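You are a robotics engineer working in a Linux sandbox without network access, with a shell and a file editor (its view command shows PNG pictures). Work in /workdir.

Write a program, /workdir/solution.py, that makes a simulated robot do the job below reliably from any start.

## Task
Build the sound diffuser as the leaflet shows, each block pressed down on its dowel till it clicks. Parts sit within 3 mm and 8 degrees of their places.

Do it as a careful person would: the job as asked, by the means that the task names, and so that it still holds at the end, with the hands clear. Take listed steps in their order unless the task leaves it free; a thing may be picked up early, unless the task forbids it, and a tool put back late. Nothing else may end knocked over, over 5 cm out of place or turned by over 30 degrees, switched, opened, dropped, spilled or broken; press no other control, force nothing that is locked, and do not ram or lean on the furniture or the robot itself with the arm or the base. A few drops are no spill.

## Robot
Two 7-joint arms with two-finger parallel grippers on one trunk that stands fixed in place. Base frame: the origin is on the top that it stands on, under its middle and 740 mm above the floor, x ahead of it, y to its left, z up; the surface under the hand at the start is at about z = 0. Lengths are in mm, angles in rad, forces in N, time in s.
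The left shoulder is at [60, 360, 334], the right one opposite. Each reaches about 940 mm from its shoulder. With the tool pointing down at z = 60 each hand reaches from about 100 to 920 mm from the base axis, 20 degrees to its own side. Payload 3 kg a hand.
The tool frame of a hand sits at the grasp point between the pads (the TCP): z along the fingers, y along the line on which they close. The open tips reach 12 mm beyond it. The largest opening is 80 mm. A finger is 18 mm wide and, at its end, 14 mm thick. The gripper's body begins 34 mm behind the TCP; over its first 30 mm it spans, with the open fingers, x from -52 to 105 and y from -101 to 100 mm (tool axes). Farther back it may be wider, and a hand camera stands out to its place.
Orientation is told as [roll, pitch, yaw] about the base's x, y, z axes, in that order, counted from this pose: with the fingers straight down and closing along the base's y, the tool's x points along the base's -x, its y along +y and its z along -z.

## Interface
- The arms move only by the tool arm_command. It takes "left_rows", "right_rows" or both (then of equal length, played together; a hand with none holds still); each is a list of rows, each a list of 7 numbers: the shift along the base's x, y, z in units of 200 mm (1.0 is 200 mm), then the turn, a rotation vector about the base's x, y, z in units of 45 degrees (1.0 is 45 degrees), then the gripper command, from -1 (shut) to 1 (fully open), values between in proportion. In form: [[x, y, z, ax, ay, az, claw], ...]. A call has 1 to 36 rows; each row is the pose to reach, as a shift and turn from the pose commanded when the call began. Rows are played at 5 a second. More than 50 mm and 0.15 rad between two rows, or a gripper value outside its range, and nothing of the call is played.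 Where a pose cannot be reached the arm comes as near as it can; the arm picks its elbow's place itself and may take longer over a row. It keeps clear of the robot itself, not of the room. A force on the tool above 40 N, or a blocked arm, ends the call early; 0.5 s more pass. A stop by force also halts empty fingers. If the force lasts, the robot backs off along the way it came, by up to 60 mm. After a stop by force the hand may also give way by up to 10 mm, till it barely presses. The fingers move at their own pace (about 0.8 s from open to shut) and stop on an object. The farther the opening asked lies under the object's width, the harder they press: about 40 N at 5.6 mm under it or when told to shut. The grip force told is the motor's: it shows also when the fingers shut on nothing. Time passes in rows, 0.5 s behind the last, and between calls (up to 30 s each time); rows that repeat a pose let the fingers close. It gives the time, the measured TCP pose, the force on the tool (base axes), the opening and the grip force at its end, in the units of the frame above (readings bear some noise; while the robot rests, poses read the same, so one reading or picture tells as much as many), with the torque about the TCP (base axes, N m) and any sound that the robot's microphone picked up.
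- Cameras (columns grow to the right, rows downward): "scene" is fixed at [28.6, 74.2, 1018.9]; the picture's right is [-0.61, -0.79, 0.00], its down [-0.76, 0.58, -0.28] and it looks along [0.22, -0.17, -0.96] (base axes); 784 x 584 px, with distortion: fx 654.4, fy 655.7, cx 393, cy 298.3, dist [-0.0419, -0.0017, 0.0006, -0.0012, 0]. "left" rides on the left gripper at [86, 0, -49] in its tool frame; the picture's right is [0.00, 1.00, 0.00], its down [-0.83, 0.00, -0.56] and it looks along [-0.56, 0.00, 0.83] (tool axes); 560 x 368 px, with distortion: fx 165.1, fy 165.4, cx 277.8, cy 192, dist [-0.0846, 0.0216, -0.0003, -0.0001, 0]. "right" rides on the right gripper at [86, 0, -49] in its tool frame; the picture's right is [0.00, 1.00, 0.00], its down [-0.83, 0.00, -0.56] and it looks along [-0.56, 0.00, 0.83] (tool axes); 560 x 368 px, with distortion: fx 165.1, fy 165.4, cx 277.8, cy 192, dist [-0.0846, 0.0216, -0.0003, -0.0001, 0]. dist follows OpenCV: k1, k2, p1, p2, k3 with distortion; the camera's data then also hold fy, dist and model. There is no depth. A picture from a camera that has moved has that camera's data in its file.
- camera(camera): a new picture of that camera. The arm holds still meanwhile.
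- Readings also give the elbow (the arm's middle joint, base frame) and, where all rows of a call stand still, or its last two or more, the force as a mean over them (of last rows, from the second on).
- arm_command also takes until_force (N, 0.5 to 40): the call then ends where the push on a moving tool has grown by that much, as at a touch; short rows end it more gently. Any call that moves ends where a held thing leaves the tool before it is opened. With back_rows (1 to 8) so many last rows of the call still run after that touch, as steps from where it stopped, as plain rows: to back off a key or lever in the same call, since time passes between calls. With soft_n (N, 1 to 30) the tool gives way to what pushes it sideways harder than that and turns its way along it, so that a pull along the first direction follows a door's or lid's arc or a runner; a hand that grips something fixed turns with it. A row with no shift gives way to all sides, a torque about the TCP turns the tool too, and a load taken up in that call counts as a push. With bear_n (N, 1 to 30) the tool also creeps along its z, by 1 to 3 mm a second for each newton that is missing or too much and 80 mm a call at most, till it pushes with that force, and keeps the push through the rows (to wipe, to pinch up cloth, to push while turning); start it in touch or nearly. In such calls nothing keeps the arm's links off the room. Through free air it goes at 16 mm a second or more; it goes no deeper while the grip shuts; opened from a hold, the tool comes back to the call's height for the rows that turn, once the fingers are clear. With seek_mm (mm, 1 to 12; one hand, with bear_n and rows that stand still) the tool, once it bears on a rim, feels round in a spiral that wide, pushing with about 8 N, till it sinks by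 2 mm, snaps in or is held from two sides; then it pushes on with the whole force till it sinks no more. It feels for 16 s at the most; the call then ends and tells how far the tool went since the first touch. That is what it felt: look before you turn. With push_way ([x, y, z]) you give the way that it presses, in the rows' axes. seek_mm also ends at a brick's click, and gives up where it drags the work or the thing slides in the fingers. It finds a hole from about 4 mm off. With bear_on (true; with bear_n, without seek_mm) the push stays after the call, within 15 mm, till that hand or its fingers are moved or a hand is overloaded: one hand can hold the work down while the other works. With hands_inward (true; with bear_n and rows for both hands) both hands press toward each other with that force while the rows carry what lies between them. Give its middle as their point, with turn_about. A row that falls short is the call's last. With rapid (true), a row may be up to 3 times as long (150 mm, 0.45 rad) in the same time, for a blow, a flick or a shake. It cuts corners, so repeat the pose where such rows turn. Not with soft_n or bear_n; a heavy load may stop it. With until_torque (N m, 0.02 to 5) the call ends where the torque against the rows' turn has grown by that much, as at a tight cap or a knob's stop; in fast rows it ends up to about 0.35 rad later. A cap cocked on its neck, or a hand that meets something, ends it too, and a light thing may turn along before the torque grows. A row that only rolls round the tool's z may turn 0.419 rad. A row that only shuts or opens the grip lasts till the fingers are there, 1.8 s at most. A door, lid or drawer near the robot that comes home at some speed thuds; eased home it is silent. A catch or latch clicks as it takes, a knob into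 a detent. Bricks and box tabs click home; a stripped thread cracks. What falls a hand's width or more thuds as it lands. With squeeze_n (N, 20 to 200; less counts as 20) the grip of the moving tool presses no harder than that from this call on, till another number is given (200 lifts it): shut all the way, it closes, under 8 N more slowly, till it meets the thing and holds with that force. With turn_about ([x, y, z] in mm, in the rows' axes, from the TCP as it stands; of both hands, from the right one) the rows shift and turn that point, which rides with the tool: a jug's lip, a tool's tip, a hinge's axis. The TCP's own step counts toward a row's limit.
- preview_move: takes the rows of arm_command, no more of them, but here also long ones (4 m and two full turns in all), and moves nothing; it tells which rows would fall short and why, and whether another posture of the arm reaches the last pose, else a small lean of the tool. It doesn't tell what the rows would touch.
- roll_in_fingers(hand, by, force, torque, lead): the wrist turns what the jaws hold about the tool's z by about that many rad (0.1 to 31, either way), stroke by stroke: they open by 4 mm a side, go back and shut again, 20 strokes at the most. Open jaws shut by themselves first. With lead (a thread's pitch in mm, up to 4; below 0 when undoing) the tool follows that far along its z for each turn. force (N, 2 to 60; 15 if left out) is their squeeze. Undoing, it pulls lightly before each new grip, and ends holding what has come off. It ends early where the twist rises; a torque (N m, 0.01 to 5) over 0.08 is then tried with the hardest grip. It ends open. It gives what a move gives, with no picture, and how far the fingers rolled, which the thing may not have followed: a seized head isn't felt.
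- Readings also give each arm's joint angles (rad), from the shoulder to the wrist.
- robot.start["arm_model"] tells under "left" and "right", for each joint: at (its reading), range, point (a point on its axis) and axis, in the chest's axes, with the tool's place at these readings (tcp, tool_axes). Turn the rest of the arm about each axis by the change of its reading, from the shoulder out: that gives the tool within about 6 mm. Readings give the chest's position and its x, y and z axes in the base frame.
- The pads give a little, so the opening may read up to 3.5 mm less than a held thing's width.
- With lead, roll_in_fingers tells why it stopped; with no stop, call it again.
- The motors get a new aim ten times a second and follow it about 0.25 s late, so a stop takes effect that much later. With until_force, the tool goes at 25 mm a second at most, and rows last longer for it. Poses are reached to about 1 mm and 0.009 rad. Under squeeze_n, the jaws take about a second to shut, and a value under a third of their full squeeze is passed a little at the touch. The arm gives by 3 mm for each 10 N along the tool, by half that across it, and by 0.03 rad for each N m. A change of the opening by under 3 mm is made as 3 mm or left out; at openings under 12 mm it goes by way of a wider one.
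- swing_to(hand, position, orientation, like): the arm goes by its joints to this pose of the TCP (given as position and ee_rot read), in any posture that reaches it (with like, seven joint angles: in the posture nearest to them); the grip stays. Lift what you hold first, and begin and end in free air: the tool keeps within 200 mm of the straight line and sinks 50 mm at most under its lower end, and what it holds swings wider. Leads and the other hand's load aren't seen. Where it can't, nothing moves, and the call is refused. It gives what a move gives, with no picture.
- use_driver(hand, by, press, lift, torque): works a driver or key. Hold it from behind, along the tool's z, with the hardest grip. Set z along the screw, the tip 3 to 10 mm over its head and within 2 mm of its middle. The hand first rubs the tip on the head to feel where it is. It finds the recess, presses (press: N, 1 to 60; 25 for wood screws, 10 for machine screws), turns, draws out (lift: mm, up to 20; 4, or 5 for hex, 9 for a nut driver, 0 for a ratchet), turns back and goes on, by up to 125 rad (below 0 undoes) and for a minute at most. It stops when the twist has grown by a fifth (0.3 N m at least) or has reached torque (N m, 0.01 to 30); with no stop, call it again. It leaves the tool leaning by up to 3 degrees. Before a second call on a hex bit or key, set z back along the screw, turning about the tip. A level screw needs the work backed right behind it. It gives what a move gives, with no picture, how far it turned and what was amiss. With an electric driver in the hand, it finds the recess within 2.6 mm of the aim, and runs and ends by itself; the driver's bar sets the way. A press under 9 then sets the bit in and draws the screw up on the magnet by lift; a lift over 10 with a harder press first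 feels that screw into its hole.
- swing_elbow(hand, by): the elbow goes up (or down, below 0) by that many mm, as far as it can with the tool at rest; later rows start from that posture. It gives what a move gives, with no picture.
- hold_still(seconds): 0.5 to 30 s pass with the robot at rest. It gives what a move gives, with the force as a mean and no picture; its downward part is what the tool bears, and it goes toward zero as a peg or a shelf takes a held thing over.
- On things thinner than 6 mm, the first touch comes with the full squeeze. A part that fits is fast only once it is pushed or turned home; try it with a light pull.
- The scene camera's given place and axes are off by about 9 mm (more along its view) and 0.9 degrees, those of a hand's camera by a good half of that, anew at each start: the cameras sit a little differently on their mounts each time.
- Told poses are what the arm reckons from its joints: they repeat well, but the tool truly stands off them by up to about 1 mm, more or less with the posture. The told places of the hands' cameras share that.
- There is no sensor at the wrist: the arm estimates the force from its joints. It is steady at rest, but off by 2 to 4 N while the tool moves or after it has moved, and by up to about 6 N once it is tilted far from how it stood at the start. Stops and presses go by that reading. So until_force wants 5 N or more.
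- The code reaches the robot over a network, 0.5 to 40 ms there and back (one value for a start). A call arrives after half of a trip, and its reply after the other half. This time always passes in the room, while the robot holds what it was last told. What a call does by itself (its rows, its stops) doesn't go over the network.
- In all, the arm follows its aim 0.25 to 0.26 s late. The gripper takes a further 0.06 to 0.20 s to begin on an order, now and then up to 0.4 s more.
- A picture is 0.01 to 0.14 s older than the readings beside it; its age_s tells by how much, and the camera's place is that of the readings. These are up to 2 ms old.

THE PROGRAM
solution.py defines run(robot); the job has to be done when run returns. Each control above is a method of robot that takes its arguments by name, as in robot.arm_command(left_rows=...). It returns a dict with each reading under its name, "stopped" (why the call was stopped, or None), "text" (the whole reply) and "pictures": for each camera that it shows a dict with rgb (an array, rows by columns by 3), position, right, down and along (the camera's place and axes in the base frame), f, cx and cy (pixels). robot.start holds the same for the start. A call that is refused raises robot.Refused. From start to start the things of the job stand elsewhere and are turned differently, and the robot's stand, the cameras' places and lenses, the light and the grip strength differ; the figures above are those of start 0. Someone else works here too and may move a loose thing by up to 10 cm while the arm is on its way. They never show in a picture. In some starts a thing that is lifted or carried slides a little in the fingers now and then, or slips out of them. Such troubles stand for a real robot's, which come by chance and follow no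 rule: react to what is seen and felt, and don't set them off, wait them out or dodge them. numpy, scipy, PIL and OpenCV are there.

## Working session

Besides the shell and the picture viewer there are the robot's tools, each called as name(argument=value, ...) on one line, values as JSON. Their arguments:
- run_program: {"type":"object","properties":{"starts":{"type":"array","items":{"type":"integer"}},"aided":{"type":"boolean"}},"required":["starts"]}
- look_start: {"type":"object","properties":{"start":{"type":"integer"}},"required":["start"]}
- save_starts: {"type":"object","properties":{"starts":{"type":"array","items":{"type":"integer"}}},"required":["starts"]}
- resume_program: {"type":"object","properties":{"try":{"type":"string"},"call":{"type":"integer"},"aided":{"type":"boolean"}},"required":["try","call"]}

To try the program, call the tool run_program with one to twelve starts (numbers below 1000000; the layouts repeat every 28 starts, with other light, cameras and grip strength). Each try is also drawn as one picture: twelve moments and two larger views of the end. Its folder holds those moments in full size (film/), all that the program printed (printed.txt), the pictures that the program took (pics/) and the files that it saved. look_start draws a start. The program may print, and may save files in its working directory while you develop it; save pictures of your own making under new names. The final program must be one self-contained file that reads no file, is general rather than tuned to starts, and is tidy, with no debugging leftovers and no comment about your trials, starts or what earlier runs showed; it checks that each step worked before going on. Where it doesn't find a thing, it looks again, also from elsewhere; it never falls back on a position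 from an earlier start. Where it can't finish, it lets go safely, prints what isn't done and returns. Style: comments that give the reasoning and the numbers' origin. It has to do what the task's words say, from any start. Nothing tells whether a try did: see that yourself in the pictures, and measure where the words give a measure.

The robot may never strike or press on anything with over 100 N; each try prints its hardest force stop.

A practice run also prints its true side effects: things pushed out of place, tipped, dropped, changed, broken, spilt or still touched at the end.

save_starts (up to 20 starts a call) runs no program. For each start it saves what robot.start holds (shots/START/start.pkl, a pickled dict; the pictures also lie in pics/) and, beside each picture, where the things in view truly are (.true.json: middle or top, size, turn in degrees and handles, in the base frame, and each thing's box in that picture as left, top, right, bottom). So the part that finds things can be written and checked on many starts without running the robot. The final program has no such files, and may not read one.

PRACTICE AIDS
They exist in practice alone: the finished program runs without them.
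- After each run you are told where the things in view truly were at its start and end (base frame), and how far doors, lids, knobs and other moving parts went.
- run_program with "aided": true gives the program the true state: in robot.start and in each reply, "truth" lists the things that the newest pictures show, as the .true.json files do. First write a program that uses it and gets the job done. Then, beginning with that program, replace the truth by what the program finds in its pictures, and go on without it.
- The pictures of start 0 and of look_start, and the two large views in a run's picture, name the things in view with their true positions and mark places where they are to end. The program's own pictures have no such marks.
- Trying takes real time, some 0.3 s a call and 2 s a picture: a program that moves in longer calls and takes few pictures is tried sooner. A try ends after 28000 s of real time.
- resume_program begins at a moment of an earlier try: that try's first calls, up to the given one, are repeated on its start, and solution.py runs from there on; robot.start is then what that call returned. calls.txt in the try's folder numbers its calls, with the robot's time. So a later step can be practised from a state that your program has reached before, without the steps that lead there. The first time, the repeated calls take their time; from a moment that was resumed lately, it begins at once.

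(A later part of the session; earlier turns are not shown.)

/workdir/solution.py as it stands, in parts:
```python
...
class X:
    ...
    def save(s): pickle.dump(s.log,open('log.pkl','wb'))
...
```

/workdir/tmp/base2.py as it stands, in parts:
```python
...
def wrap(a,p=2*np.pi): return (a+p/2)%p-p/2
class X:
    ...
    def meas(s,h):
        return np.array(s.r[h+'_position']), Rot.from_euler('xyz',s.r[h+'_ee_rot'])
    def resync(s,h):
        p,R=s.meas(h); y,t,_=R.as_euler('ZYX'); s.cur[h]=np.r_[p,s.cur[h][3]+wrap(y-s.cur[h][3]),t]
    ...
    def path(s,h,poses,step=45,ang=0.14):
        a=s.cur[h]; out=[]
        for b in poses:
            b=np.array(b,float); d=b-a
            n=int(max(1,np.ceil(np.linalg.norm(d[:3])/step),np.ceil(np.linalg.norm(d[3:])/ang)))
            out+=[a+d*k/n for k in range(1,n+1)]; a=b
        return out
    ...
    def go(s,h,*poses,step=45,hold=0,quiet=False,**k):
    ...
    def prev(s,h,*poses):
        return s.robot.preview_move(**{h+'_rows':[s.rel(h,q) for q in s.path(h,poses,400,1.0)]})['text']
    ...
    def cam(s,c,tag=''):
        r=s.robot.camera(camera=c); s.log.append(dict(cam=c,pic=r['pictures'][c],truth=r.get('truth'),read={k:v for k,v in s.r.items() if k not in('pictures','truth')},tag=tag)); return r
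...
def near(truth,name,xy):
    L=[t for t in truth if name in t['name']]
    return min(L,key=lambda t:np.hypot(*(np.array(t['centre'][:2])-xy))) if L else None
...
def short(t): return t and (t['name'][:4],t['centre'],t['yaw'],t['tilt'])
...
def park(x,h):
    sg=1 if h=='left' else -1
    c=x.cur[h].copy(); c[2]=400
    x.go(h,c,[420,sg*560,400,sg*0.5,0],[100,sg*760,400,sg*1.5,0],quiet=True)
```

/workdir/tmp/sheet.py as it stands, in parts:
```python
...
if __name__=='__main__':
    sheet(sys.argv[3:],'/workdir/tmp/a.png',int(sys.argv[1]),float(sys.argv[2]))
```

```bash
mkdir -p /workdir/dev; cd /workdir; cat > dev/kin.py <<'E'
import numpy as np, pickle
from scipy.spatial.transform import Rotation as Rot
T0=np.diag([-1,1,-1.])
class Chain:
    def __init__(s,start,hand):
        m=start['arm_model'][hand]; C=np.array(start['chest axes']).T; o=np.array(start['chest position'])
        s.at=np.array(m['at']); s.lo,s.hi=np.array(m['range']).T
        s.pt=np.array(m['point'])@C.T+o; s.ax=np.array(m['axis'])@C.T; s.ax/=np.linalg.norm(s.ax,axis=1)[:,None]
        s.tcp=C@m['tcp']+o; s.M=C@np.array(m['tool_axes']).T
    def fk(s,q):
        q=np.atleast_2d(q); R=np.tile(np.eye(3),(len(q),1,1)); t=np.zeros((len(q),3)); P=[];A=[]
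        for j in range(7):
            P.append(R@s.pt[j]+t); A.append(R@s.ax[j])
            R=R@Rot.from_rotvec(np.outer(q[:,j]-s.at[j],s.ax[j])).as_matrix(); t=P[-1]-R@s.pt[j]
        return R@s.tcp+t,R@s.M,np.stack(P,1),np.stack(A,1)
    def ik(s,p,M,q,margin=0.05,n=60):
        q=np.array(q,float)
        for _ in range(n):
            t,R,P,A=s.fk(q)
            e=np.c_[(p-t)/300,Rot.from_matrix(M@R.transpose(0,2,1)).as_rotvec()]
            J=np.concatenate([np.cross(A,t[:,None]-P)/300,A],2)
            dq=(J@np.linalg.solve(J.transpose(0,2,1)@J+2e-3*np.eye(6),e[...,None]))[...,0]
            q=np.clip(q+dq/np.maximum(1,np.abs(dq).max(1,keepdims=True)/0.4),s.lo+margin,s.hi-margin)
        return q[np.linalg.norm(e,axis=1)<3e-3]
def ori(yaw,tilt): return Rot.from_euler('ZY',[yaw,tilt]).as_matrix()@T0
E
python3 - <<'E'
import sys; sys.path.insert(0,'/workdir/dev')
from kin import *
import time
np.set_printoptions(precision=2,suppress=True,linewidth=160)
st=pickle.load(open('/workdir/shots/0/start.pkl','rb'))
c=Chain(st,'right')
print(c.fk(st['right_joint angles'])[:2])
rng=np.random.default_rng(0)
for p,yaw in (((210,-325,31),np.pi),((285,-325,75),0),((120,-466,35),-2.3)):
    t=time.time(); Q=c.ik(np.array(p),ori(yaw,0),rng.uniform(c.lo,c.hi,(600,7))); print(p,len(Q),time.time()-t)
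    T,R,P,A=c.fk(Q)
    marg=np.minimum(Q-c.lo,c.hi-Q).min(1)
    for i in np.argsort(-P[:,3,2])[::max(1,len(Q)//14)]: print(Q[i],'elb',P[i,3].round(),'wr',P[i,4].round(),marg[i].round(2))
E
```

```text
(array([[ 473.36, -295.62,  262.86]]), array([[[-1., -0.,  0.],
        [-0.,  1., -0.],
        [-0., -0., -1.]]]))
(210, -325, 31) 65 0.38954949378967285
[ 0.87  0.22 -0.23  2.99  2.43  0.07  1.36] elb [ 169. -261.  626.] wr [ 229. -239.  238.] 0.05
[-0.24  0.22  0.12  2.96 -2.53  0.05 -0.73] elb [ 207. -386.  625.] wr [ 275. -384.  238.] 0.07
[-0.23  0.22  0.12  2.96 -2.54  0.04 -0.72] elb [ 207. -385.  625.] wr [ 276. -383.  238.] 0.08
[-0.22  0.22  0.11  2.96 -2.55  0.04 -0.71] elb [ 207. -384.  625.] wr [ 277. -382.  238.] 0.08
[ 0.68  0.22 -0.11  2.96  2.55  0.04  1.16] elb [ 182. -274.  625.] wr [ 245. -244.  238.] 0.08
[-0.21  0.22  0.11  2.96 -2.55  0.04 -0.7 ] elb [ 208. -383.  625.] wr [ 277. -381.  238.] 0.08
[ 0.66  0.22 -0.1   2.96  2.56  0.04  1.15] elb [ 183. -275.  624.] wr [ 246. -245.  238.] 0.08
[-0.2   0.22  0.1   2.96 -2.56  0.04 -0.68] elb [ 208. -381.  624.] wr [ 278. -380.  238.] 0.08
[-0.19  0.22  0.1   2.95 -2.57  0.04 -0.68] elb [ 208. -381.  624.] wr [ 279. -380.  238.] 0.08
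[ 0.65  0.22 -0.09  2.95  2.57  0.04  1.13] elb [ 184. -276.  624.] wr [ 248. -246.  238.] 0.08
[ 0.57  0.22 -0.05  2.94  2.64  0.03  1.01] elb [ 190. -283.  624.] wr [ 257. -250.  238.] 0.1
[ 0.01  0.23  0.01  2.92 -2.78  0.01 -0.34] elb [ 213. -357.  623.] wr [ 293. -355.  238.] 0.08
[ 0.04  0.23  0.01  2.91 -2.81  0.   -0.29] elb [ 213. -354.  622.] wr [ 294. -350.  238.] 0.05
[ 0.04  0.23  0.01  2.91 -2.81  0.   -0.29] elb [ 213. -354.  622.] wr [ 294. -350.  238.] 0.05
[ 0.42  0.23 -0.01  2.91  2.81  0.    0.74] elb [ 200. -298.  622.] wr [ 275. -265.  238.] 0.05
[ 0.42  0.23 -0.01  2.91  2.81  0.    0.74] elb [ 200. -298.  622.] wr [ 275. -265.  238.] 0.05
[ 0.42  0.23 -0.01  2.91  2.81  0.    0.74] elb [ 200. -298.  622.] wr [ 275. -265.  238.] 0.05
(285, -325, 75) 74 0.38339757919311523
[ 0.7   0.2  -0.7   2.74 -2.66 -0.28 -3.6 ] elb [ 190. -321.  631.] wr [ 364. -364.  282.] 0.05
[ 0.7   0.2  -0.7   2.74 -2.66 -0.28 -3.6 ] elb [ 190. -321.  631.] wr [ 364. -364.  282.] 0.05
[-2.45 -0.2   2.45  2.74 -2.66 -0.28 -3.6 ] elb [ 190. -321.  631.] wr [ 364. -364.  282.] 0.05
[ 2.81 -0.19 -2.52  2.73  2.72 -0.27 -2.45] elb [ 195. -355.  631.] wr [ 353. -269.  282.] 0.05
[ 0.53  0.18 -0.49  2.72 -2.81 -0.27 -3.41] elb [ 191. -327.  631.] wr [ 370. -348.  282.] 0.05
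[-0.23  0.18  0.49  2.72  2.81 -0.27 -2.57] elb [ 195. -351.  631.] wr [ 359. -277.  282.] 0.05
[ 2.46 -0.25 -2.08  2.8   2.35 -0.31 -2.  ] elb [ 197. -377.  630.] wr [ 321. -245.  282.] 0.24
[-1.95 -0.35  1.83  2.86 -2.06 -0.38  1.99] elb [ 182. -272.  624.] wr [ 321. -406.  282.] 0.09
[-0.94  0.41  1.37  2.89  1.95 -0.43 -1.58] elb [ 208. -426.  618.] wr [ 285. -237.  282.] 0.14
[ 2.19 -0.43 -1.76  2.89  1.93 -0.45 -1.55] elb [ 210. -431.  616.] wr [ 284. -237.  282.] 0.13
[ 1.28  0.45 -1.4   2.9  -1.9  -0.47  1.83] elb [ 181. -240.  613.] wr [ 308. -410.  282.] 0.11
[ 1.28  0.46 -1.4   2.9  -1.89 -0.48  1.82] elb [ 181. -237.  611.] wr [ 307. -410.  282.] 0.1
[ 1.29  0.46 -1.41  2.9  -1.88 -0.48  1.82] elb [ 181. -236.  611.] wr [ 307. -410.  282.] 0.1
[ 1.29  0.47 -1.41  2.9  -1.88 -0.49  1.81] elb [ 181. -234.  610.] wr [ 306. -410.  282.] 0.09
[ 2.14 -0.51 -1.72  2.91  1.83 -0.53 -1.47] elb [ 218. -456.  603.] wr [ 276. -238.  282.] 0.05
(120, -466, 35) 0 0.3874189853668213
```

```bash
cd /workdir; cat tmp/base2.py > solution.py; cat >> solution.py <<'E'
def run(robot):
    x=X(robot); h='right'
    c=x.cur[h].copy(); c[2]=300
    x.claw[h]=0.4
    x.go(h,c,[440,-400,200,0,0],quiet=True)
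    def probe(xx,yy,yaw,zmin):
        x.go(h,[x.cur[h][0],x.cur[h][1],125,x.cur[h][3],0],[xx,yy,125,yaw,0],[xx,yy,95,yaw,0],quiet=True,hold=1)
        s=x.show; x.show=lambda *a:None
        x.go(h,[xx,yy,zmin,yaw,0],until_force=6,quiet=True,step=4); x.show=s
        return round(104-x.r[h+'_position'][2],1) if x.r['stopped'] else None
    for d in (20,40,55,70,80,90,97,103,108,114): print('+x',d,probe(379+d,-400,0,25))
    t=near(x.cam(h)['truth'],'dark',[360,-400]); print(short(t))
    x.go(h,[x.cur[h][0],-400,160,0,0],[420,-400,160,np.pi,0],quiet=True)
    for d in (15,22,28,33,38,44,50,56): print('-x',d,probe(379+d,-400,np.pi,15))
    for d in (22,34,44): print('-x side',d,probe(379+d,-470,np.pi,15))
    x.go(h,[x.cur[h][0],-400,160,np.pi,0],[470,-400,160,np.pi/2,0],quiet=True)
    for d in (80,92,98,103,108): print('y',d,probe(379+d,-400,np.pi/2,15))
    x.go(h,[x.cur[h][0],-400,160,np.pi/2,0],[470,-400,160,-np.pi/2,0],quiet=True)
    for d in (80,92,98,103,108): print('-y',d,probe(379+d,-400,-np.pi/2,15))
    x.go(h,[x.cur[h][0],-400,200,-np.pi/2,0],quiet=True)
E
```

```text
(no output)
```

run_program(starts=[0], aided=true)

```text
start 0: the program ran to its end; ended at 176 s after 68 calls; force stops 0; side effects: none; picture: runs/013_start0/film.png
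truly, at the start (base frame, mm): diffuser backboard middle [256.0, -71.0, 17.0], turned -92.0 degrees; pale wooden block middle [137.0, 233.0, 13.0], turned 128.0 degrees; pale wooden block middle [210.0, -250.0, 17.0], turned -87.0 degrees; pale wooden block middle [212.0, 146.0, 17.0], turned -82.0 degrees; pale wooden block middle [210.0, -325.0, 17.0], turned -88.0 degrees; honey wooden block middle [210.0, -400.0, 29.0], turned -89.0 degrees; honey wooden block middle [130.0, 98.0, 19.0], turned -147.0 degrees; honey wooden block middle [285.0, -250.0, 29.0], turned -86.0 degrees; honey wooden block middle [285.0, 270.0, 29.0], turned -92.0 degrees; honey wooden block middle [285.0, 195.0, 29.0], turned -92.0 degrees; red wooden block middle [285.0, -325.0, 42.0], turned -86.0 degrees; red wooden block middle [285.0, 120.0, 42.0], turned -93.0 degrees; red wooden block middle [285.0, -400.0, 42.0], turned -89.0 degrees; red wooden block middle [360.0, -250.0, 42.0], turned -88.0 degrees; dark wooden block middle [360.0, 270.0, 54.0], turned -94.0 degrees; dark wooden block middle [360.0, -325.0, 54.0], turned -87.0 degrees
truly, at the end (base frame, mm): diffuser backboard middle [256.0, -71.0, 17.0], turned -92.0 degrees; pale wooden block middle [137.0, 233.0, 13.0], turned 128.0 degrees; pale wooden block middle [210.0, -250.0, 17.0], turned -87.0 degrees; pale wooden block middle [212.0, 146.0, 17.0], turned -82.0 degrees; pale wooden block middle [210.0, -325.0, 17.0], turned -88.0 degrees; honey wooden block middle [210.0, -400.0, 29.0], turned -89.0 degrees; honey wooden block middle [130.0, 98.0, 19.0], turned -147.0 degrees; honey wooden block middle [285.0, -250.0, 29.0], turned -86.0 degrees; honey wooden block middle [285.0, 270.0, 29.0], turned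 -92.0 degrees; honey wooden block middle [285.0, 195.0, 29.0], turned -92.0 degrees; red wooden block middle [285.0, -325.0, 42.0], turned -86.0 degrees; red wooden block middle [285.0, 120.0, 42.0], turned -93.0 degrees; red wooden block middle [283.0, -400.0, 42.0], turned -90.0 degrees; red wooden block middle [360.0, -250.0, 42.0], turned -88.0 degrees; dark wooden block middle [360.0, 270.0, 54.0], turned -94.0 degrees; dark wooden block middle [360.0, -325.0, 54.0], turned -87.0 degrees
+x 20 77.2
+x 40 61.0
+x 55 50.0
+x 70 49.3
+x 80 49.5
+x 90 49.2
+x 97 51.5
+x 103 63.4
+x 108 None
+x 114 None
('dark', [360.0, -325.0, 54.0], -87.0, 0)
-x 15 34.6
-x 22 45.3
-x 28 45.2
-x 33 45.4
-x 38 45.2
-x 44 45.0
-x 50 45.5
-x 56 None
-x side 22 79.9
-x side 34 88.1
-x side 44 88.2
y 80 34.8
y 92 37.7
y 98 None
y 103 None
y 108 None
-y 80 34.6
-y 92 35.3
-y 98 None
-y 103 None
-y 108 None
```

```bash
cd /workdir; python3 - <<'E'
import sys; sys.path.insert(0,'/workdir/dev')
from kin import *
np.set_printoptions(precision=3,suppress=True,linewidth=160)
st=pickle.load(open('/workdir/shots/0/start.pkl','rb'))
for h in ('right','left'):
  c=Chain(st,h)
  for q in ([0,0,-1.57,1.9,0,np.pi-1.9,0],[-1.57,0,0,1.9,0,np.pi-1.9,0],[0,0,-1.57,1.7,0,np.pi-1.7,0]):
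    t,R,P,A=c.fk(q); print(h,t,Rot.from_matrix(R[0]@T0).as_euler('xyz'),P[0,3])
E
cat tmp/base2.py dev/kin.py | grep -v "^def ori(yaw,tilt): return Rot.from_euler('ZY',\[yaw,tilt\]).as_matrix" > solution.py; cat >> solution.py <<'E'
def swing(x,h,q):
    c=Chain(x.robot.start,h); t,R,P,A=c.fk(q)
    x.r=x.robot.swing_to(hand=h,position=list(t[0]),orientation=list(Rot.from_matrix(R[0]@T0).as_euler('xyz')),like=list(q))
    x.resync(h); print('swing',h,x.r['time'],q,x.r[h+'_joint angles'],x.r['stopped'])
def code(t):
    if t.startswith('every row'): return 'Y'
    c='a' if 'other arm' in t else 'b' if 'body' in t else 's' if 'stretch' in t else '?'
    if c=='?' and not getattr(code,'n',0)>3: code.n=getattr(code,'n',0)+1; print(t[:300])
    return c.upper() if 'another posture of the arm reaches' in t else c
def run(robot):
    x=X(robot)
    park(x,'right'); park(x,'left')
    swing(x,'right',[0,0,-1.57,1.9,0,np.pi-1.9,0])
    h='left'
    x.go(h,[420,560,400,0.5,0],[330,0,300,-1.2,0],quiet=True)
    for p in ((210,-250,31),(210,-325,31),(218,-325,31),(210,-400,52),(285,-400,73),(180,-325,31),(160,-250,31),(100,-200,31)):
        s=''
        for yaw in (0,-90,-180,-270):
            for tilt in (0,10,20):
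                s+=code(x.prev(h,[p[0],p[1],180,yaw*D,tilt*D],[*p,yaw*D,tilt*D]))
            s+=' '
        print(p,s)
    x.go(h,[330,0,400,0,0],[420,560,400,0.5,0],[100,760,400,1.5,0],quiet=True)
    h='right'
    x.go(h,[420,-560,400,-0.5,0],[330,0,300,1.2,0],quiet=True); print(x.r['right_joint angles'])
    for pk,pts in (([-1.57,0,0,1.9,0,np.pi-1.9,0],((41,149,31),(43,223,27),(32,136,27),(61,90,31),(107,85,31),(137,233,27))),([-2.35,0,0.78,1.9,0,np.pi-1.9,0],((137,233,27),(210,270,31))),([0,0,-1.57,1.9,0,np.pi-1.9,0],((210,270,31),(228,359,31),(216,409,31),(285,370,52)))):
        swing(x,'left',pk)
        for p in pts:
            s=''
            for yaw in (0,45,90,135,180,225,270):
                s+=code(x.prev(h,[p[0],p[1],180,yaw*D,0],[*p,yaw*D,0]))
            print(p,s)
    x.cam('scene')
    x.go(h,[400,-200,300,0,0],[440,-400,200,0,0],quiet=True)
    def probe(xx,yy,yaw,zmin):
        x.go(h,[x.cur[h][0],x.cur[h][1],125,x.cur[h][3],0],[xx,yy,125,yaw,0],[xx,yy,75,yaw,0],quiet=True,hold=1)
        s=x.show; x.show=lambda *a:None
        x.go(h,[xx,yy,zmin,yaw,0],until_force=6,quiet=True,step=4); x.show=s
        return round(104-x.r[h+'_position'][2],1) if x.r['stopped'] else None
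    x.claw[h]=-0.9
    for d in (10,16,22,28,36): print('cam y',d,probe(379+70,-419-d,0,36))
    x.go(h,[x.cur[h][0],-400,160,0,0],[420,-400,160,np.pi,0],quiet=True)
    for d in (10,20,30,40): print('-x y',d,probe(379+30,-419-d,np.pi,36))
    x.go(h,[420,-400,160,np.pi,0],quiet=True)
    for p in ([300,-60,200,0,0],[340,-20,130,np.pi/2,0],[260,0,130,np.pi,0],[300,60,130,0,0]):
        p=np.array(p,float); x.go(h,p+[0,0,60,0,0],p,quiet=True); aim=p.copy(); s=''
        for k in range(5):
            q,R=x.meas(h); tip=q+R.apply([0,0,-80]); e=tip-(p[:3]-[0,0,80]); ey=wrap(x.r[h+'_ee_rot'][2]-p[3])
            s+=' (%.1f %.1f %.3f)'%(e[0],e[1],ey); aim[:2]-=e[:2]; aim[3]-=ey; aim[2]-=2; x.go(h,aim,quiet=True)
        print(s)
E
```

```text
right [[  60.485 -920.537  396.974]] [ 0.   -0.   -1.57] [  60.174 -442.465  650.033]
right [[  60.47  -920.543  396.978]] [ 0.   -0.   -1.57] [  60.156 -442.468  650.034]
right [[  60.489 -921.915  475.386]] [ 0.   -0.   -1.57] [  60.174 -442.465  650.033]
left [[ 60.931 920.549 396.837]] [0.   0.   1.57] [ 60.377 442.485 650.036]
left [[ 60.901 920.609 396.872]] [0.   0.   1.57] [ 60.346 442.53  650.042]
left [[ 60.932 921.949 475.256]] [0.   0.   1.57] [ 60.377 442.485 650.036]
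```

run_program(starts=[0])

```text
start 0: the program ran to its end; ended at 129 s after 235 calls; force stops 0; side effects: none; picture: runs/014_start0/film.png
truly, at the start (base frame, mm): diffuser backboard middle [256.0, -71.0, 17.0], turned -92.0 degrees; pale wooden block middle [137.0, 233.0, 13.0], turned 128.0 degrees; pale wooden block middle [210.0, -250.0, 17.0], turned -87.0 degrees; pale wooden block middle [212.0, 146.0, 17.0], turned -82.0 degrees; pale wooden block middle [210.0, -325.0, 17.0], turned -88.0 degrees; honey wooden block middle [210.0, -400.0, 29.0], turned -89.0 degrees; honey wooden block middle [130.0, 98.0, 19.0], turned -147.0 degrees; honey wooden block middle [285.0, -250.0, 29.0], turned -86.0 degrees; honey wooden block middle [285.0, 270.0, 29.0], turned -92.0 degrees; honey wooden block middle [285.0, 195.0, 29.0], turned -92.0 degrees; red wooden block middle [285.0, -325.0, 42.0], turned -86.0 degrees; red wooden block middle [285.0, 120.0, 42.0], turned -93.0 degrees; red wooden block middle [285.0, -400.0, 42.0], turned -89.0 degrees; red wooden block middle [360.0, -250.0, 42.0], turned -88.0 degrees; dark wooden block middle [360.0, 270.0, 54.0], turned -94.0 degrees; dark wooden block middle [360.0, -325.0, 54.0], turned -87.0 degrees
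truly, at the end (base frame, mm): diffuser backboard middle [256.0, -71.0, 17.0], turned -92.0 degrees; pale wooden block middle [137.0, 233.0, 13.0], turned 128.0 degrees; pale wooden block middle [210.0, -250.0, 17.0], turned -87.0 degrees; pale wooden block middle [212.0, 146.0, 17.0], turned -82.0 degrees; pale wooden block middle [210.0, -325.0, 17.0], turned -88.0 degrees; honey wooden block middle [210.0, -400.0, 29.0], turned -89.0 degrees; honey wooden block middle [130.0, 98.0, 19.0], turned -147.0 degrees; honey wooden block middle [285.0, -250.0, 29.0], turned -86.0 degrees; honey wooden block middle [285.0, 270.0, 29.0], turned -92.0 degrees; honey wooden block middle [285.0, 195.0, 29.0], turned -92.0 degrees; red wooden block middle [285.0, -325.0, 42.0], turned -86.0 degrees; red wooden block middle [285.0, 120.0, 42.0], turned -93.0 degrees; red wooden block middle [285.0, -400.0, 42.0], turned -89.0 degrees; red wooden block middle [360.0, -250.0, 42.0], turned -88.0 degrees; dark wooden block middle [360.0, 270.0, 54.0], turned -94.0 degrees; dark wooden block middle [360.0, -325.0, 54.0], turned -87.0 degrees
swing right 12.4 [0, 0, -1.57, 1.9, 0, 1.2415926535897932, 0] [-0.086, 0.005, -1.484, 1.901, 0.002, 1.241, -0.003] None
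(210, -250, 31) YYY Yba Yaa aAA 
(210, -325, 31) aab aaa aaa aaa 
(218, -325, 31) aab aaa Aaa aaa 
(210, -400, 52) aab aaa aaa aaa 
(285, -400, 73) YYs Yss YAA AAA 
(180, -325, 31) aaa aaa aaa aaa 
(160, -250, 31) abb aaa aaa aaa 
(100, -200, 31) aab Aaa aaa aaa 
[0.853, -0.258, 0.075, 2.44, 0.021, 0.96, -0.283]
swing left 35.3 [-1.57, 0, 0, 1.9, 0, 1.2415926535897932, 0] [-1.433, 0.003, -0.134, 1.894, 0.0, 1.248, 0.002] None
(41, 149, 31) BYBYYYB
(43, 223, 27) aabaaaa
(32, 136, 27) bBBbBBb
(61, 90, 31) BbbbBBB
(107, 85, 31) YbYYYYB
(137, 233, 27) aabaaaa
swing left 39.1 [-2.35, 0, 0.78, 1.9, 0, 1.2415926535897932, 0] [-1.433, 0.002, -0.136, 1.897, -0.002, 1.246, 0.0] None
(137, 233, 27) aabaaaa
(210, 270, 31) aaaAAaa
swing left 42.4 [0, 0, -1.57, 1.9, 0, 1.2415926535897932, 0] [-1.433, 0.002, -0.136, 1.897, -0.002, 1.246, 0.0] None
(210, 270, 31) aaaAAaa
(228, 359, 31) aaaaaaa
(216, 409, 31) aaaaaaa
(285, 370, 52) AAaAAAA
cam y 10 49.8
cam y 16 None
cam y 22 None
cam y 28 None
cam y 36 None
-x y 10 45.3
-x y 20 None
-x y 30 None
-x y 40 None
 (-0.2 0.2 -0.002) (-0.1 0.3 0.000) (-0.1 -0.8 0.000) (-0.0 -0.2 0.002) (-0.3 -0.3 0.002)
 (0.1 0.1 -0.002) (-0.3 -0.4 -0.002) (-0.1 -0.4 0.007) (0.4 0.7 -0.002) (-0.2 0.0 -0.002)
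 (-0.5 0.5 0.004) (0.4 0.1 0.002) (0.2 -0.2 -0.009) (-0.7 0.4 0.001) (0.0 -0.2 0.002)
 (-0.3 0.5 -0.002) (0.6 -0.5 -0.002) (-0.3 0.2 -0.002) (-0.4 0.3 0.007) (0.4 -0.4 -0.001)
```

```bash
cd /workdir; python3 - <<'E'
s=open('solution.py').read()
s=s[:s.index('def run(robot):')]
s+='''
def scan(x,h,base,az,radii):
    print('scan',h,base,az)
    for r in radii:
        p=np.r_[np.array(base)+r*np.array([np.cos(az*D),np.sin(az*D)]),31]
        own=np.arctan2(p[1]-(360 if h=='left' else -360),p[0]-60); s=''
        for rel,ts in ((-45,(0,15,30,45,60)),(0,(0,15,30,45,60)),(45,(0,15,30,45,60)),(90,(0,)),(135,(0,-15,-30)),(180,(0,-15,-30)),(225,(0,-15,-30)),(270,(0,))):
            mid=own+(0.785 if h=='right' else -0.785)
            yaw=mid+wrap((rel+az)*D-mid)
            for t in ts:
                txt=x.prev(h,[p[0],p[1],150,yaw,t*D],[*p,yaw,t*D]); x.log.append((h,p,yaw,t,txt))
                s+=code(txt)
            s+=' '
        print(r,s)
def run(robot):
    x=X(robot); code.n=10
    park(x,'right'); park(x,'left')
    x.go('right',[420,-560,400,-0.5,0],[400,-300,250,0,0],quiet=True)
    scan(x,'right',(60,-360),13,(125,140,155,175,200,230,260))
    x.go('right',[420,-560,400,-0.5,0],quiet=True)
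    swing(x,'right',[0.2,0,-1.77,1.9,0,np.pi-1.9,0])
    x.go('left',[420,560,400,0.5,0],[330,0,300,-1.2,0],quiet=True)
    scan(x,'left',(60,-360),13,(140,155,175,200))
    x.go('left',[330,0,400,0,0],[420,560,400,0.5,0],quiet=True)
    swing(x,'left',[-2.1,0,0.53,1.9,0,np.pi-1.9,0])
    x.go('right',[420,-560,400,-0.5,0],[330,0,300,1.2,0],quiet=True)
    scan(x,'right',(60,360),-60,(140,155,175,200))
    x.save()
'''
open('solution.py','w').write(s)
E
```

```text
(no output)
```

run_program(starts=[0], aided=true)

```text
start 0: the program ran to its end; ended at 52 s after 399 calls; force stops 0; side effects: none; picture: runs/015_start0/film.png
truly, at the start (base frame, mm): diffuser backboard middle [256.0, -71.0, 17.0], turned -92.0 degrees; pale wooden block middle [137.0, 233.0, 13.0], turned 128.0 degrees; pale wooden block middle [210.0, -250.0, 17.0], turned -87.0 degrees; pale wooden block middle [212.0, 146.0, 17.0], turned -82.0 degrees; pale wooden block middle [210.0, -325.0, 17.0], turned -88.0 degrees; honey wooden block middle [210.0, -400.0, 29.0], turned -89.0 degrees; honey wooden block middle [130.0, 98.0, 19.0], turned -147.0 degrees; honey wooden block middle [285.0, -250.0, 29.0], turned -86.0 degrees; honey wooden block middle [285.0, 270.0, 29.0], turned -92.0 degrees; honey wooden block middle [285.0, 195.0, 29.0], turned -92.0 degrees; red wooden block middle [285.0, -325.0, 42.0], turned -86.0 degrees; red wooden block middle [285.0, 120.0, 42.0], turned -93.0 degrees; red wooden block middle [285.0, -400.0, 42.0], turned -89.0 degrees; red wooden block middle [360.0, -250.0, 42.0], turned -88.0 degrees; dark wooden block middle [360.0, 270.0, 54.0], turned -94.0 degrees; dark wooden block middle [360.0, -325.0, 54.0], turned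 -87.0 degrees
truly, at the end (base frame, mm): diffuser backboard middle [256.0, -71.0, 17.0], turned -92.0 degrees; pale wooden block middle [137.0, 233.0, 13.0], turned 128.0 degrees; pale wooden block middle [210.0, -250.0, 17.0], turned -87.0 degrees; pale wooden block middle [212.0, 146.0, 17.0], turned -82.0 degrees; pale wooden block middle [210.0, -325.0, 17.0], turned -88.0 degrees; honey wooden block middle [210.0, -400.0, 29.0], turned -89.0 degrees; honey wooden block middle [130.0, 98.0, 19.0], turned -147.0 degrees; honey wooden block middle [285.0, -250.0, 29.0], turned -86.0 degrees; honey wooden block middle [285.0, 270.0, 29.0], turned -92.0 degrees; honey wooden block middle [285.0, 195.0, 29.0], turned -92.0 degrees; red wooden block middle [285.0, -325.0, 42.0], turned -86.0 degrees; red wooden block middle [285.0, 120.0, 42.0], turned -93.0 degrees; red wooden block middle [285.0, -400.0, 42.0], turned -89.0 degrees; red wooden block middle [360.0, -250.0, 42.0], turned -88.0 degrees; dark wooden block middle [360.0, 270.0, 54.0], turned -94.0 degrees; dark wooden block middle [360.0, -325.0, 54.0], turned -87.0 degrees
scan right (60, -360) 13
125 ?bbbb ?bbbY bb?bb b bbb bbB bbb ? 
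140 bbbbb bbbYY bb?bb b bbB bbB bbb b 
155 ?bBYY ?bbYY bB?YY b bBB BBB bBB ? 
175 BBYYY bbYYY BBYYY b BBB BBB bB? b 
200 ?BYYY ?BYYY BBYYY b BBB BBB BBB b 
230 BYYYY BYYYY BYYYY B BYY BBB BYY B 
260 BYYYY BYYYY BYYYY B BYY BBB BYY B 
swing right 25.0 [0.2, 0, -1.77, 1.9, 0, 1.2415926535897932, 0] [0.07, 0.014, -1.648, 1.901, 0.021, 1.243, -0.014] None
scan left (60, -360) 13
140 aabss aabYY aaaab a abB abY aba a 
155 abYss aabYY aAAAY a aYY AYY aYY a 
175 AYYss abYYY aAYYY a YYY YYY YYY b 
200 YYYss bYYYY AYYYY a YYY YYY YYY b 
swing left 41.7 [-2.1, 0, 0.53, 1.9, 0, 1.2415926535897932, 0] [-1.845, 0.002, 0.278, 1.897, -0.002, 1.244, -0.002] None
scan right (60, 360) -60
140 bbbbb bbbBB bbbbb b bbb bbY bbb b 
155 bbBBb bbbBB bbYYY b bBB bYY bYY b 
175 bBBbb bbBBB BYYYY b BBB YYY bYY b 
200 BBBbb bBBBB BYYYY b BBB YYY YYY b
```

```bash
cd /workdir; python3 - <<'E'
import pickle,re,collections
L=pickle.load(open('runs/015_start0/log.pkl','rb'))
seen=collections.Counter()
for h,p,yaw,t,txt in L:
    k=re.sub(r'-?[\d.]+','#',txt)
    if not seen[k] and len(seen)<14: print(h,p.round(),round(yaw,2),t,txt[:420].replace('\n',' | '))
    seen[k]+=1
print(len(seen))
E
```

```text
right [ 182. -332.   31.] -0.56 0 right hand would fall short: row 1, 2 (row 1: joint 4 at its end (1 is at the shoulder); short by 133.0 mm and 0.314 rad; no clear posture reaches the last pose from here)
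right [ 182. -332.   31.] -0.56 15 right hand would fall short: row 1, 2 (row 1: the arm would meet the robot's body; short by 110.0 mm and 0.279 rad; no clear posture reaches the last pose from here)
right [ 182. -332.   31.] -0.56 45 right hand would fall short: row 1, 2 (row 1: the arm would meet the robot's body; short by 17.0 mm and 0.07 rad; no clear posture reaches the last pose from here; it does with the tool turned by [-0.314, 0.192, 0.367] rad about the base axes)
right [ 182. -332.   31.] 0.23 45 right hand would fall short: row 2 (row 2: the arm would meet the robot's body; short by 21.0 mm and 0.0 rad; no clear posture reaches the last pose from here; it does with the tool turned by [-0.175, 0.157, 0.14] rad about the base axes)
right [ 182. -332.   31.] 0.23 60 every row is in reach
right [ 182. -332.   31.] 1.01 0 right hand would fall short: row 1, 2, 3 (row 1: the arm would meet the robot's body; short by 18.0 mm and 0.07 rad; no clear posture reaches the last pose from here)
right [ 182. -332.   31.] 1.01 30 right hand would fall short: row 2, 3 (row 2: joint 2, 4 at its end (1 is at the shoulder); short by 55.0 mm and 0.244 rad; no clear posture reaches the last pose from here)
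right [ 182. -332.   31.] 2.58 -30 right hand would fall short: row 1, 2, 3, 4 (row 1: the arm would meet the robot's body; short by 7.0 mm and 0.087 rad; no clear posture reaches the last pose from here)
right [ 182. -332.   31.] 3.37 0 right hand would fall short: row 2, 3, 4, 5 (row 2: the arm would meet the robot's body; short by 12.0 mm and 0.175 rad; no clear posture reaches the last pose from here; it does with the tool turned by [-0.122, 0.506, 0.0] rad about the base axes)
right [ 182. -332.   31.] 3.37 -30 right hand would fall short: row 2, 3, 4, 5 (row 2: the arm would meet the robot's body; short by 30.0 mm and 0.419 rad; another posture of the arm reaches the last pose)
right [ 182. -332.   31.] -1.34 0 right hand would fall short: row 1, 2, 3 (row 1: joint 4 at its end (1 is at the shoulder); short by 12.0 mm and 0.07 rad; no clear posture reaches the last pose from here)
right [ 196. -329.   31.] 1.01 30 right hand would fall short: row 2, 3 (row 2: joint 2, 4 at its end (1 is at the shoulder); short by 36.0 mm and 0.175 rad; no clear posture reaches the last pose from here; it does with the tool turned by [-0.14, 0.471, -0.192] rad about the base axes)
right [ 196. -329.   31.] 2.58 0 right hand would fall short: row 2, 3, 4 (row 2: the arm would meet the robot's body; short by 49.0 mm and 0.559 rad; no clear posture reaches the last pose from here; it does with the tool turned by [-0.122, 0.506, 0.0] rad about the base axes)
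right [ 211. -325.   31.] -0.56 0 right hand would fall short: row 1, 2 (row 1: joint 4 at its end (1 is at the shoulder); short by 106.0 mm and 0.279 rad; no clear posture reaches the last pose from here; it does with the tool turned by [-0.052, 0.262, 0.0] rad about the base axes)
33
```

```bash
cd /workdir; cat > dev/data.py <<'E'
import pickle,glob,re,numpy as np
TR=pickle.load(open('/workdir/data/truth.pkl','rb'))
DIRS={int(re.search(r'start(\d+)',d).group(1)):d for d in sorted(glob.glob('/workdir/runs/00[89]_start*')+glob.glob('/workdir/runs/010_start*'))}
def log(s): return pickle.load(open(DIRS[s]+'/log.pkl','rb'))
def things(s):
    out=[]
    for t in [t for l in log(s) for t in (l['truth'] or [])]+TR[s]['things']:
        if not any(o['name']==t['name'] and np.abs(np.array(o['centre'])-t['centre']).max()<5 for o in out): out.append(t)
    return out
E
python3 - <<'E'
import sys; sys.path.insert(0,'/workdir/dev')
from data import *
import cv2
ims=[]
for s in range(28):
    L=log(s); T=things(s)
    print(s,len(T),end='; ')
    im=L[2 if s%2 else 10]['pic']['rgb'][20:300,70:500].copy()
    cv2.putText(im,str(s),(5,20),0,0.7,(0,255,0),2); ims.append(im)
cv2.imwrite('/workdir/tmp/a.png',np.vstack([np.hstack(ims[i:i+4]) for i in range(0,28,4)])[...,::-1])
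E
```

```text
0 16; 1 19; 2 16; 3 16; 4 17; 5 16; 6 16; 7 16; 8 16; 9 17; 10 16; 11 16; 12 18; 13 16; 14 18; 15 18; 16 16; 17 16; 18 19; 19 16; 20 19; 21 16; 22 17; 23 16; 24 16; 25 18; 26 17; 27 16; 
```

View /workdir/tmp/a.png

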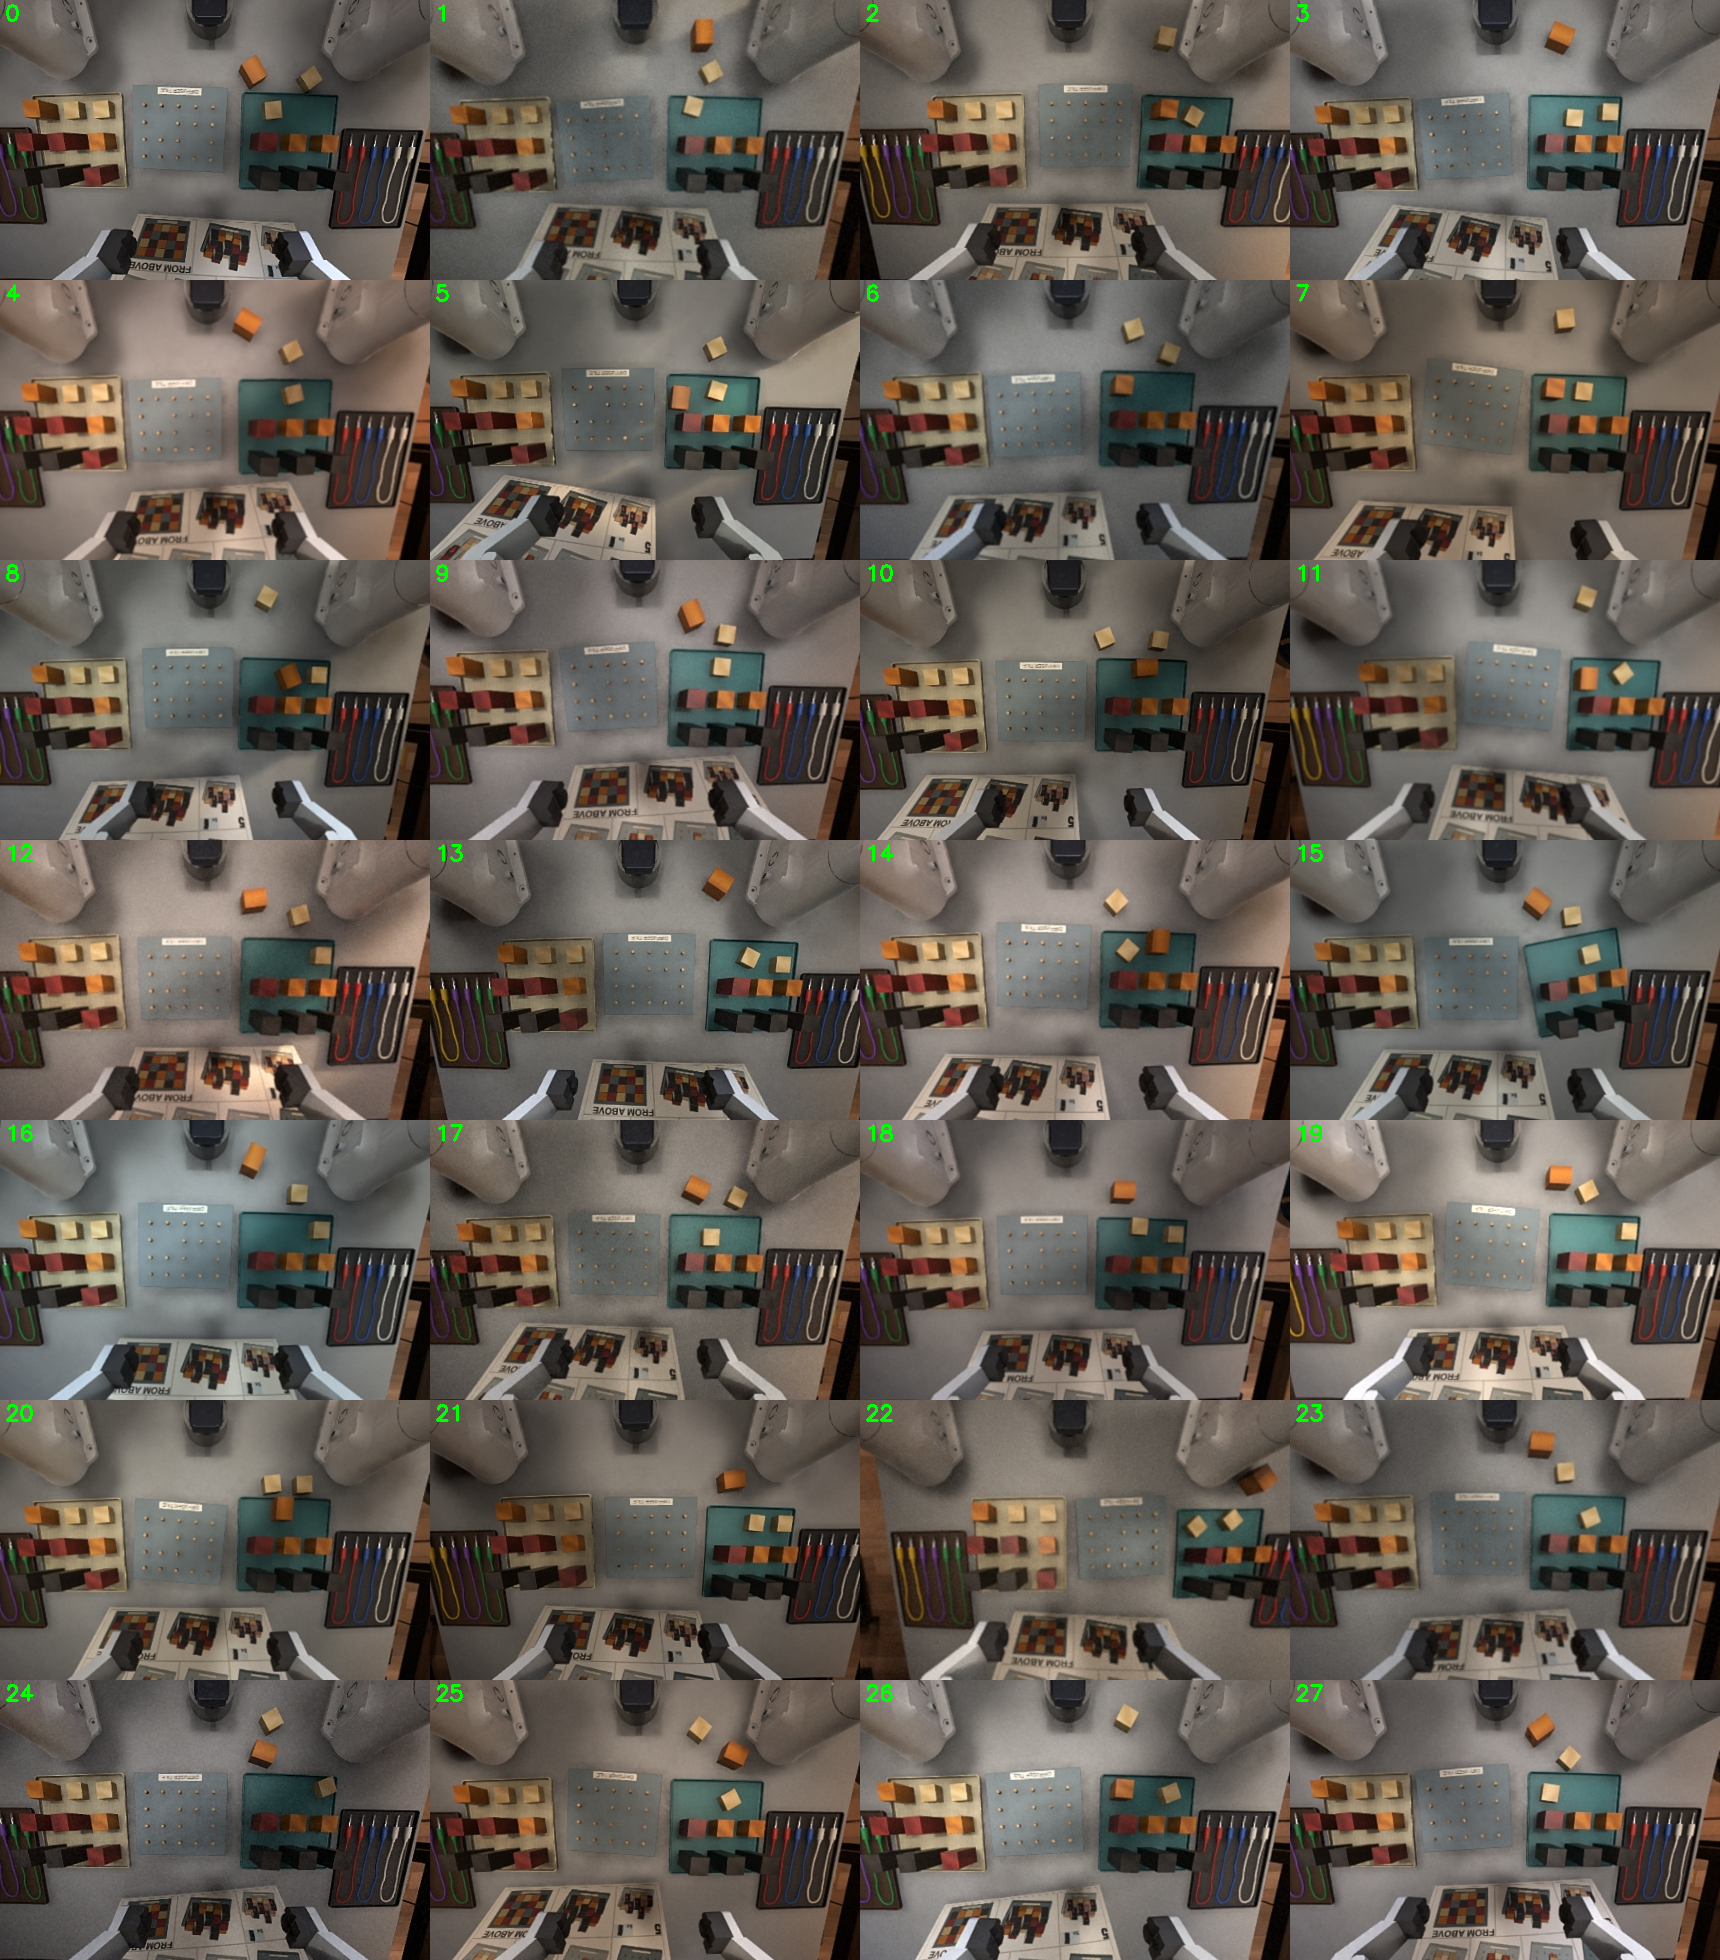

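```bash
cd /workdir; ls runs/012_start0/pics | grep png | tr '\n' ' '; python3 - <<'E'
import pickle,cv2,numpy as np
L=pickle.load(open('runs/012_start0/log.pkl','rb'))
print(len(L),[ (i,l['read']['left_position'],l['read']['left_gripper_width']) for i,l in enumerate(L)][:8])
ims=[L[i]['pic']['rgb'] for i in (1,2,3,4,len(L)-4,len(L)-1)]
ims=[cv2.resize(i[40:368,100:460],None,fx=2.3,fy=2.3,interpolation=cv2.INTER_CUBIC) for i in ims]
cv2.imwrite('tmp/a.png',np.vstack([np.hstack(ims[i:i+2]) for i in (0,2,4)])[...,::-1])
E
```

```text
000_left.png 000_right.png 000_scene.png 006_left.png 008_left.png 012_left.png 014_left.png 020_left.png 022_left.png 024_left.png 028_left.png 030_left.png 037_left.png 039_left.png 042_left.png 045_left.png 047_left.png 054_left.png 056_left.png 058_left.png 062_left.png 064_left.png 071_left.png 074_left.png 076_left.png 079_left.png 082_left.png 088_left.png 25 [(0, [285.2, -250.1, 199.5], 60.1), (1, [285.4, -250.1, 84.8], 60.1), (2, [284.5, -249.9, 48.3], 37.4), (3, [284.7, -249.6, 225.2], 37.4), (4, [318.8, -150.0, 249.3], 52.4), (5, [359.8, -249.9, 200.0], 60.5), (6, [359.8, -250.6, 109.3], 60.5), (7, [359.9, -250.3, 72.9], 37.6)]
```

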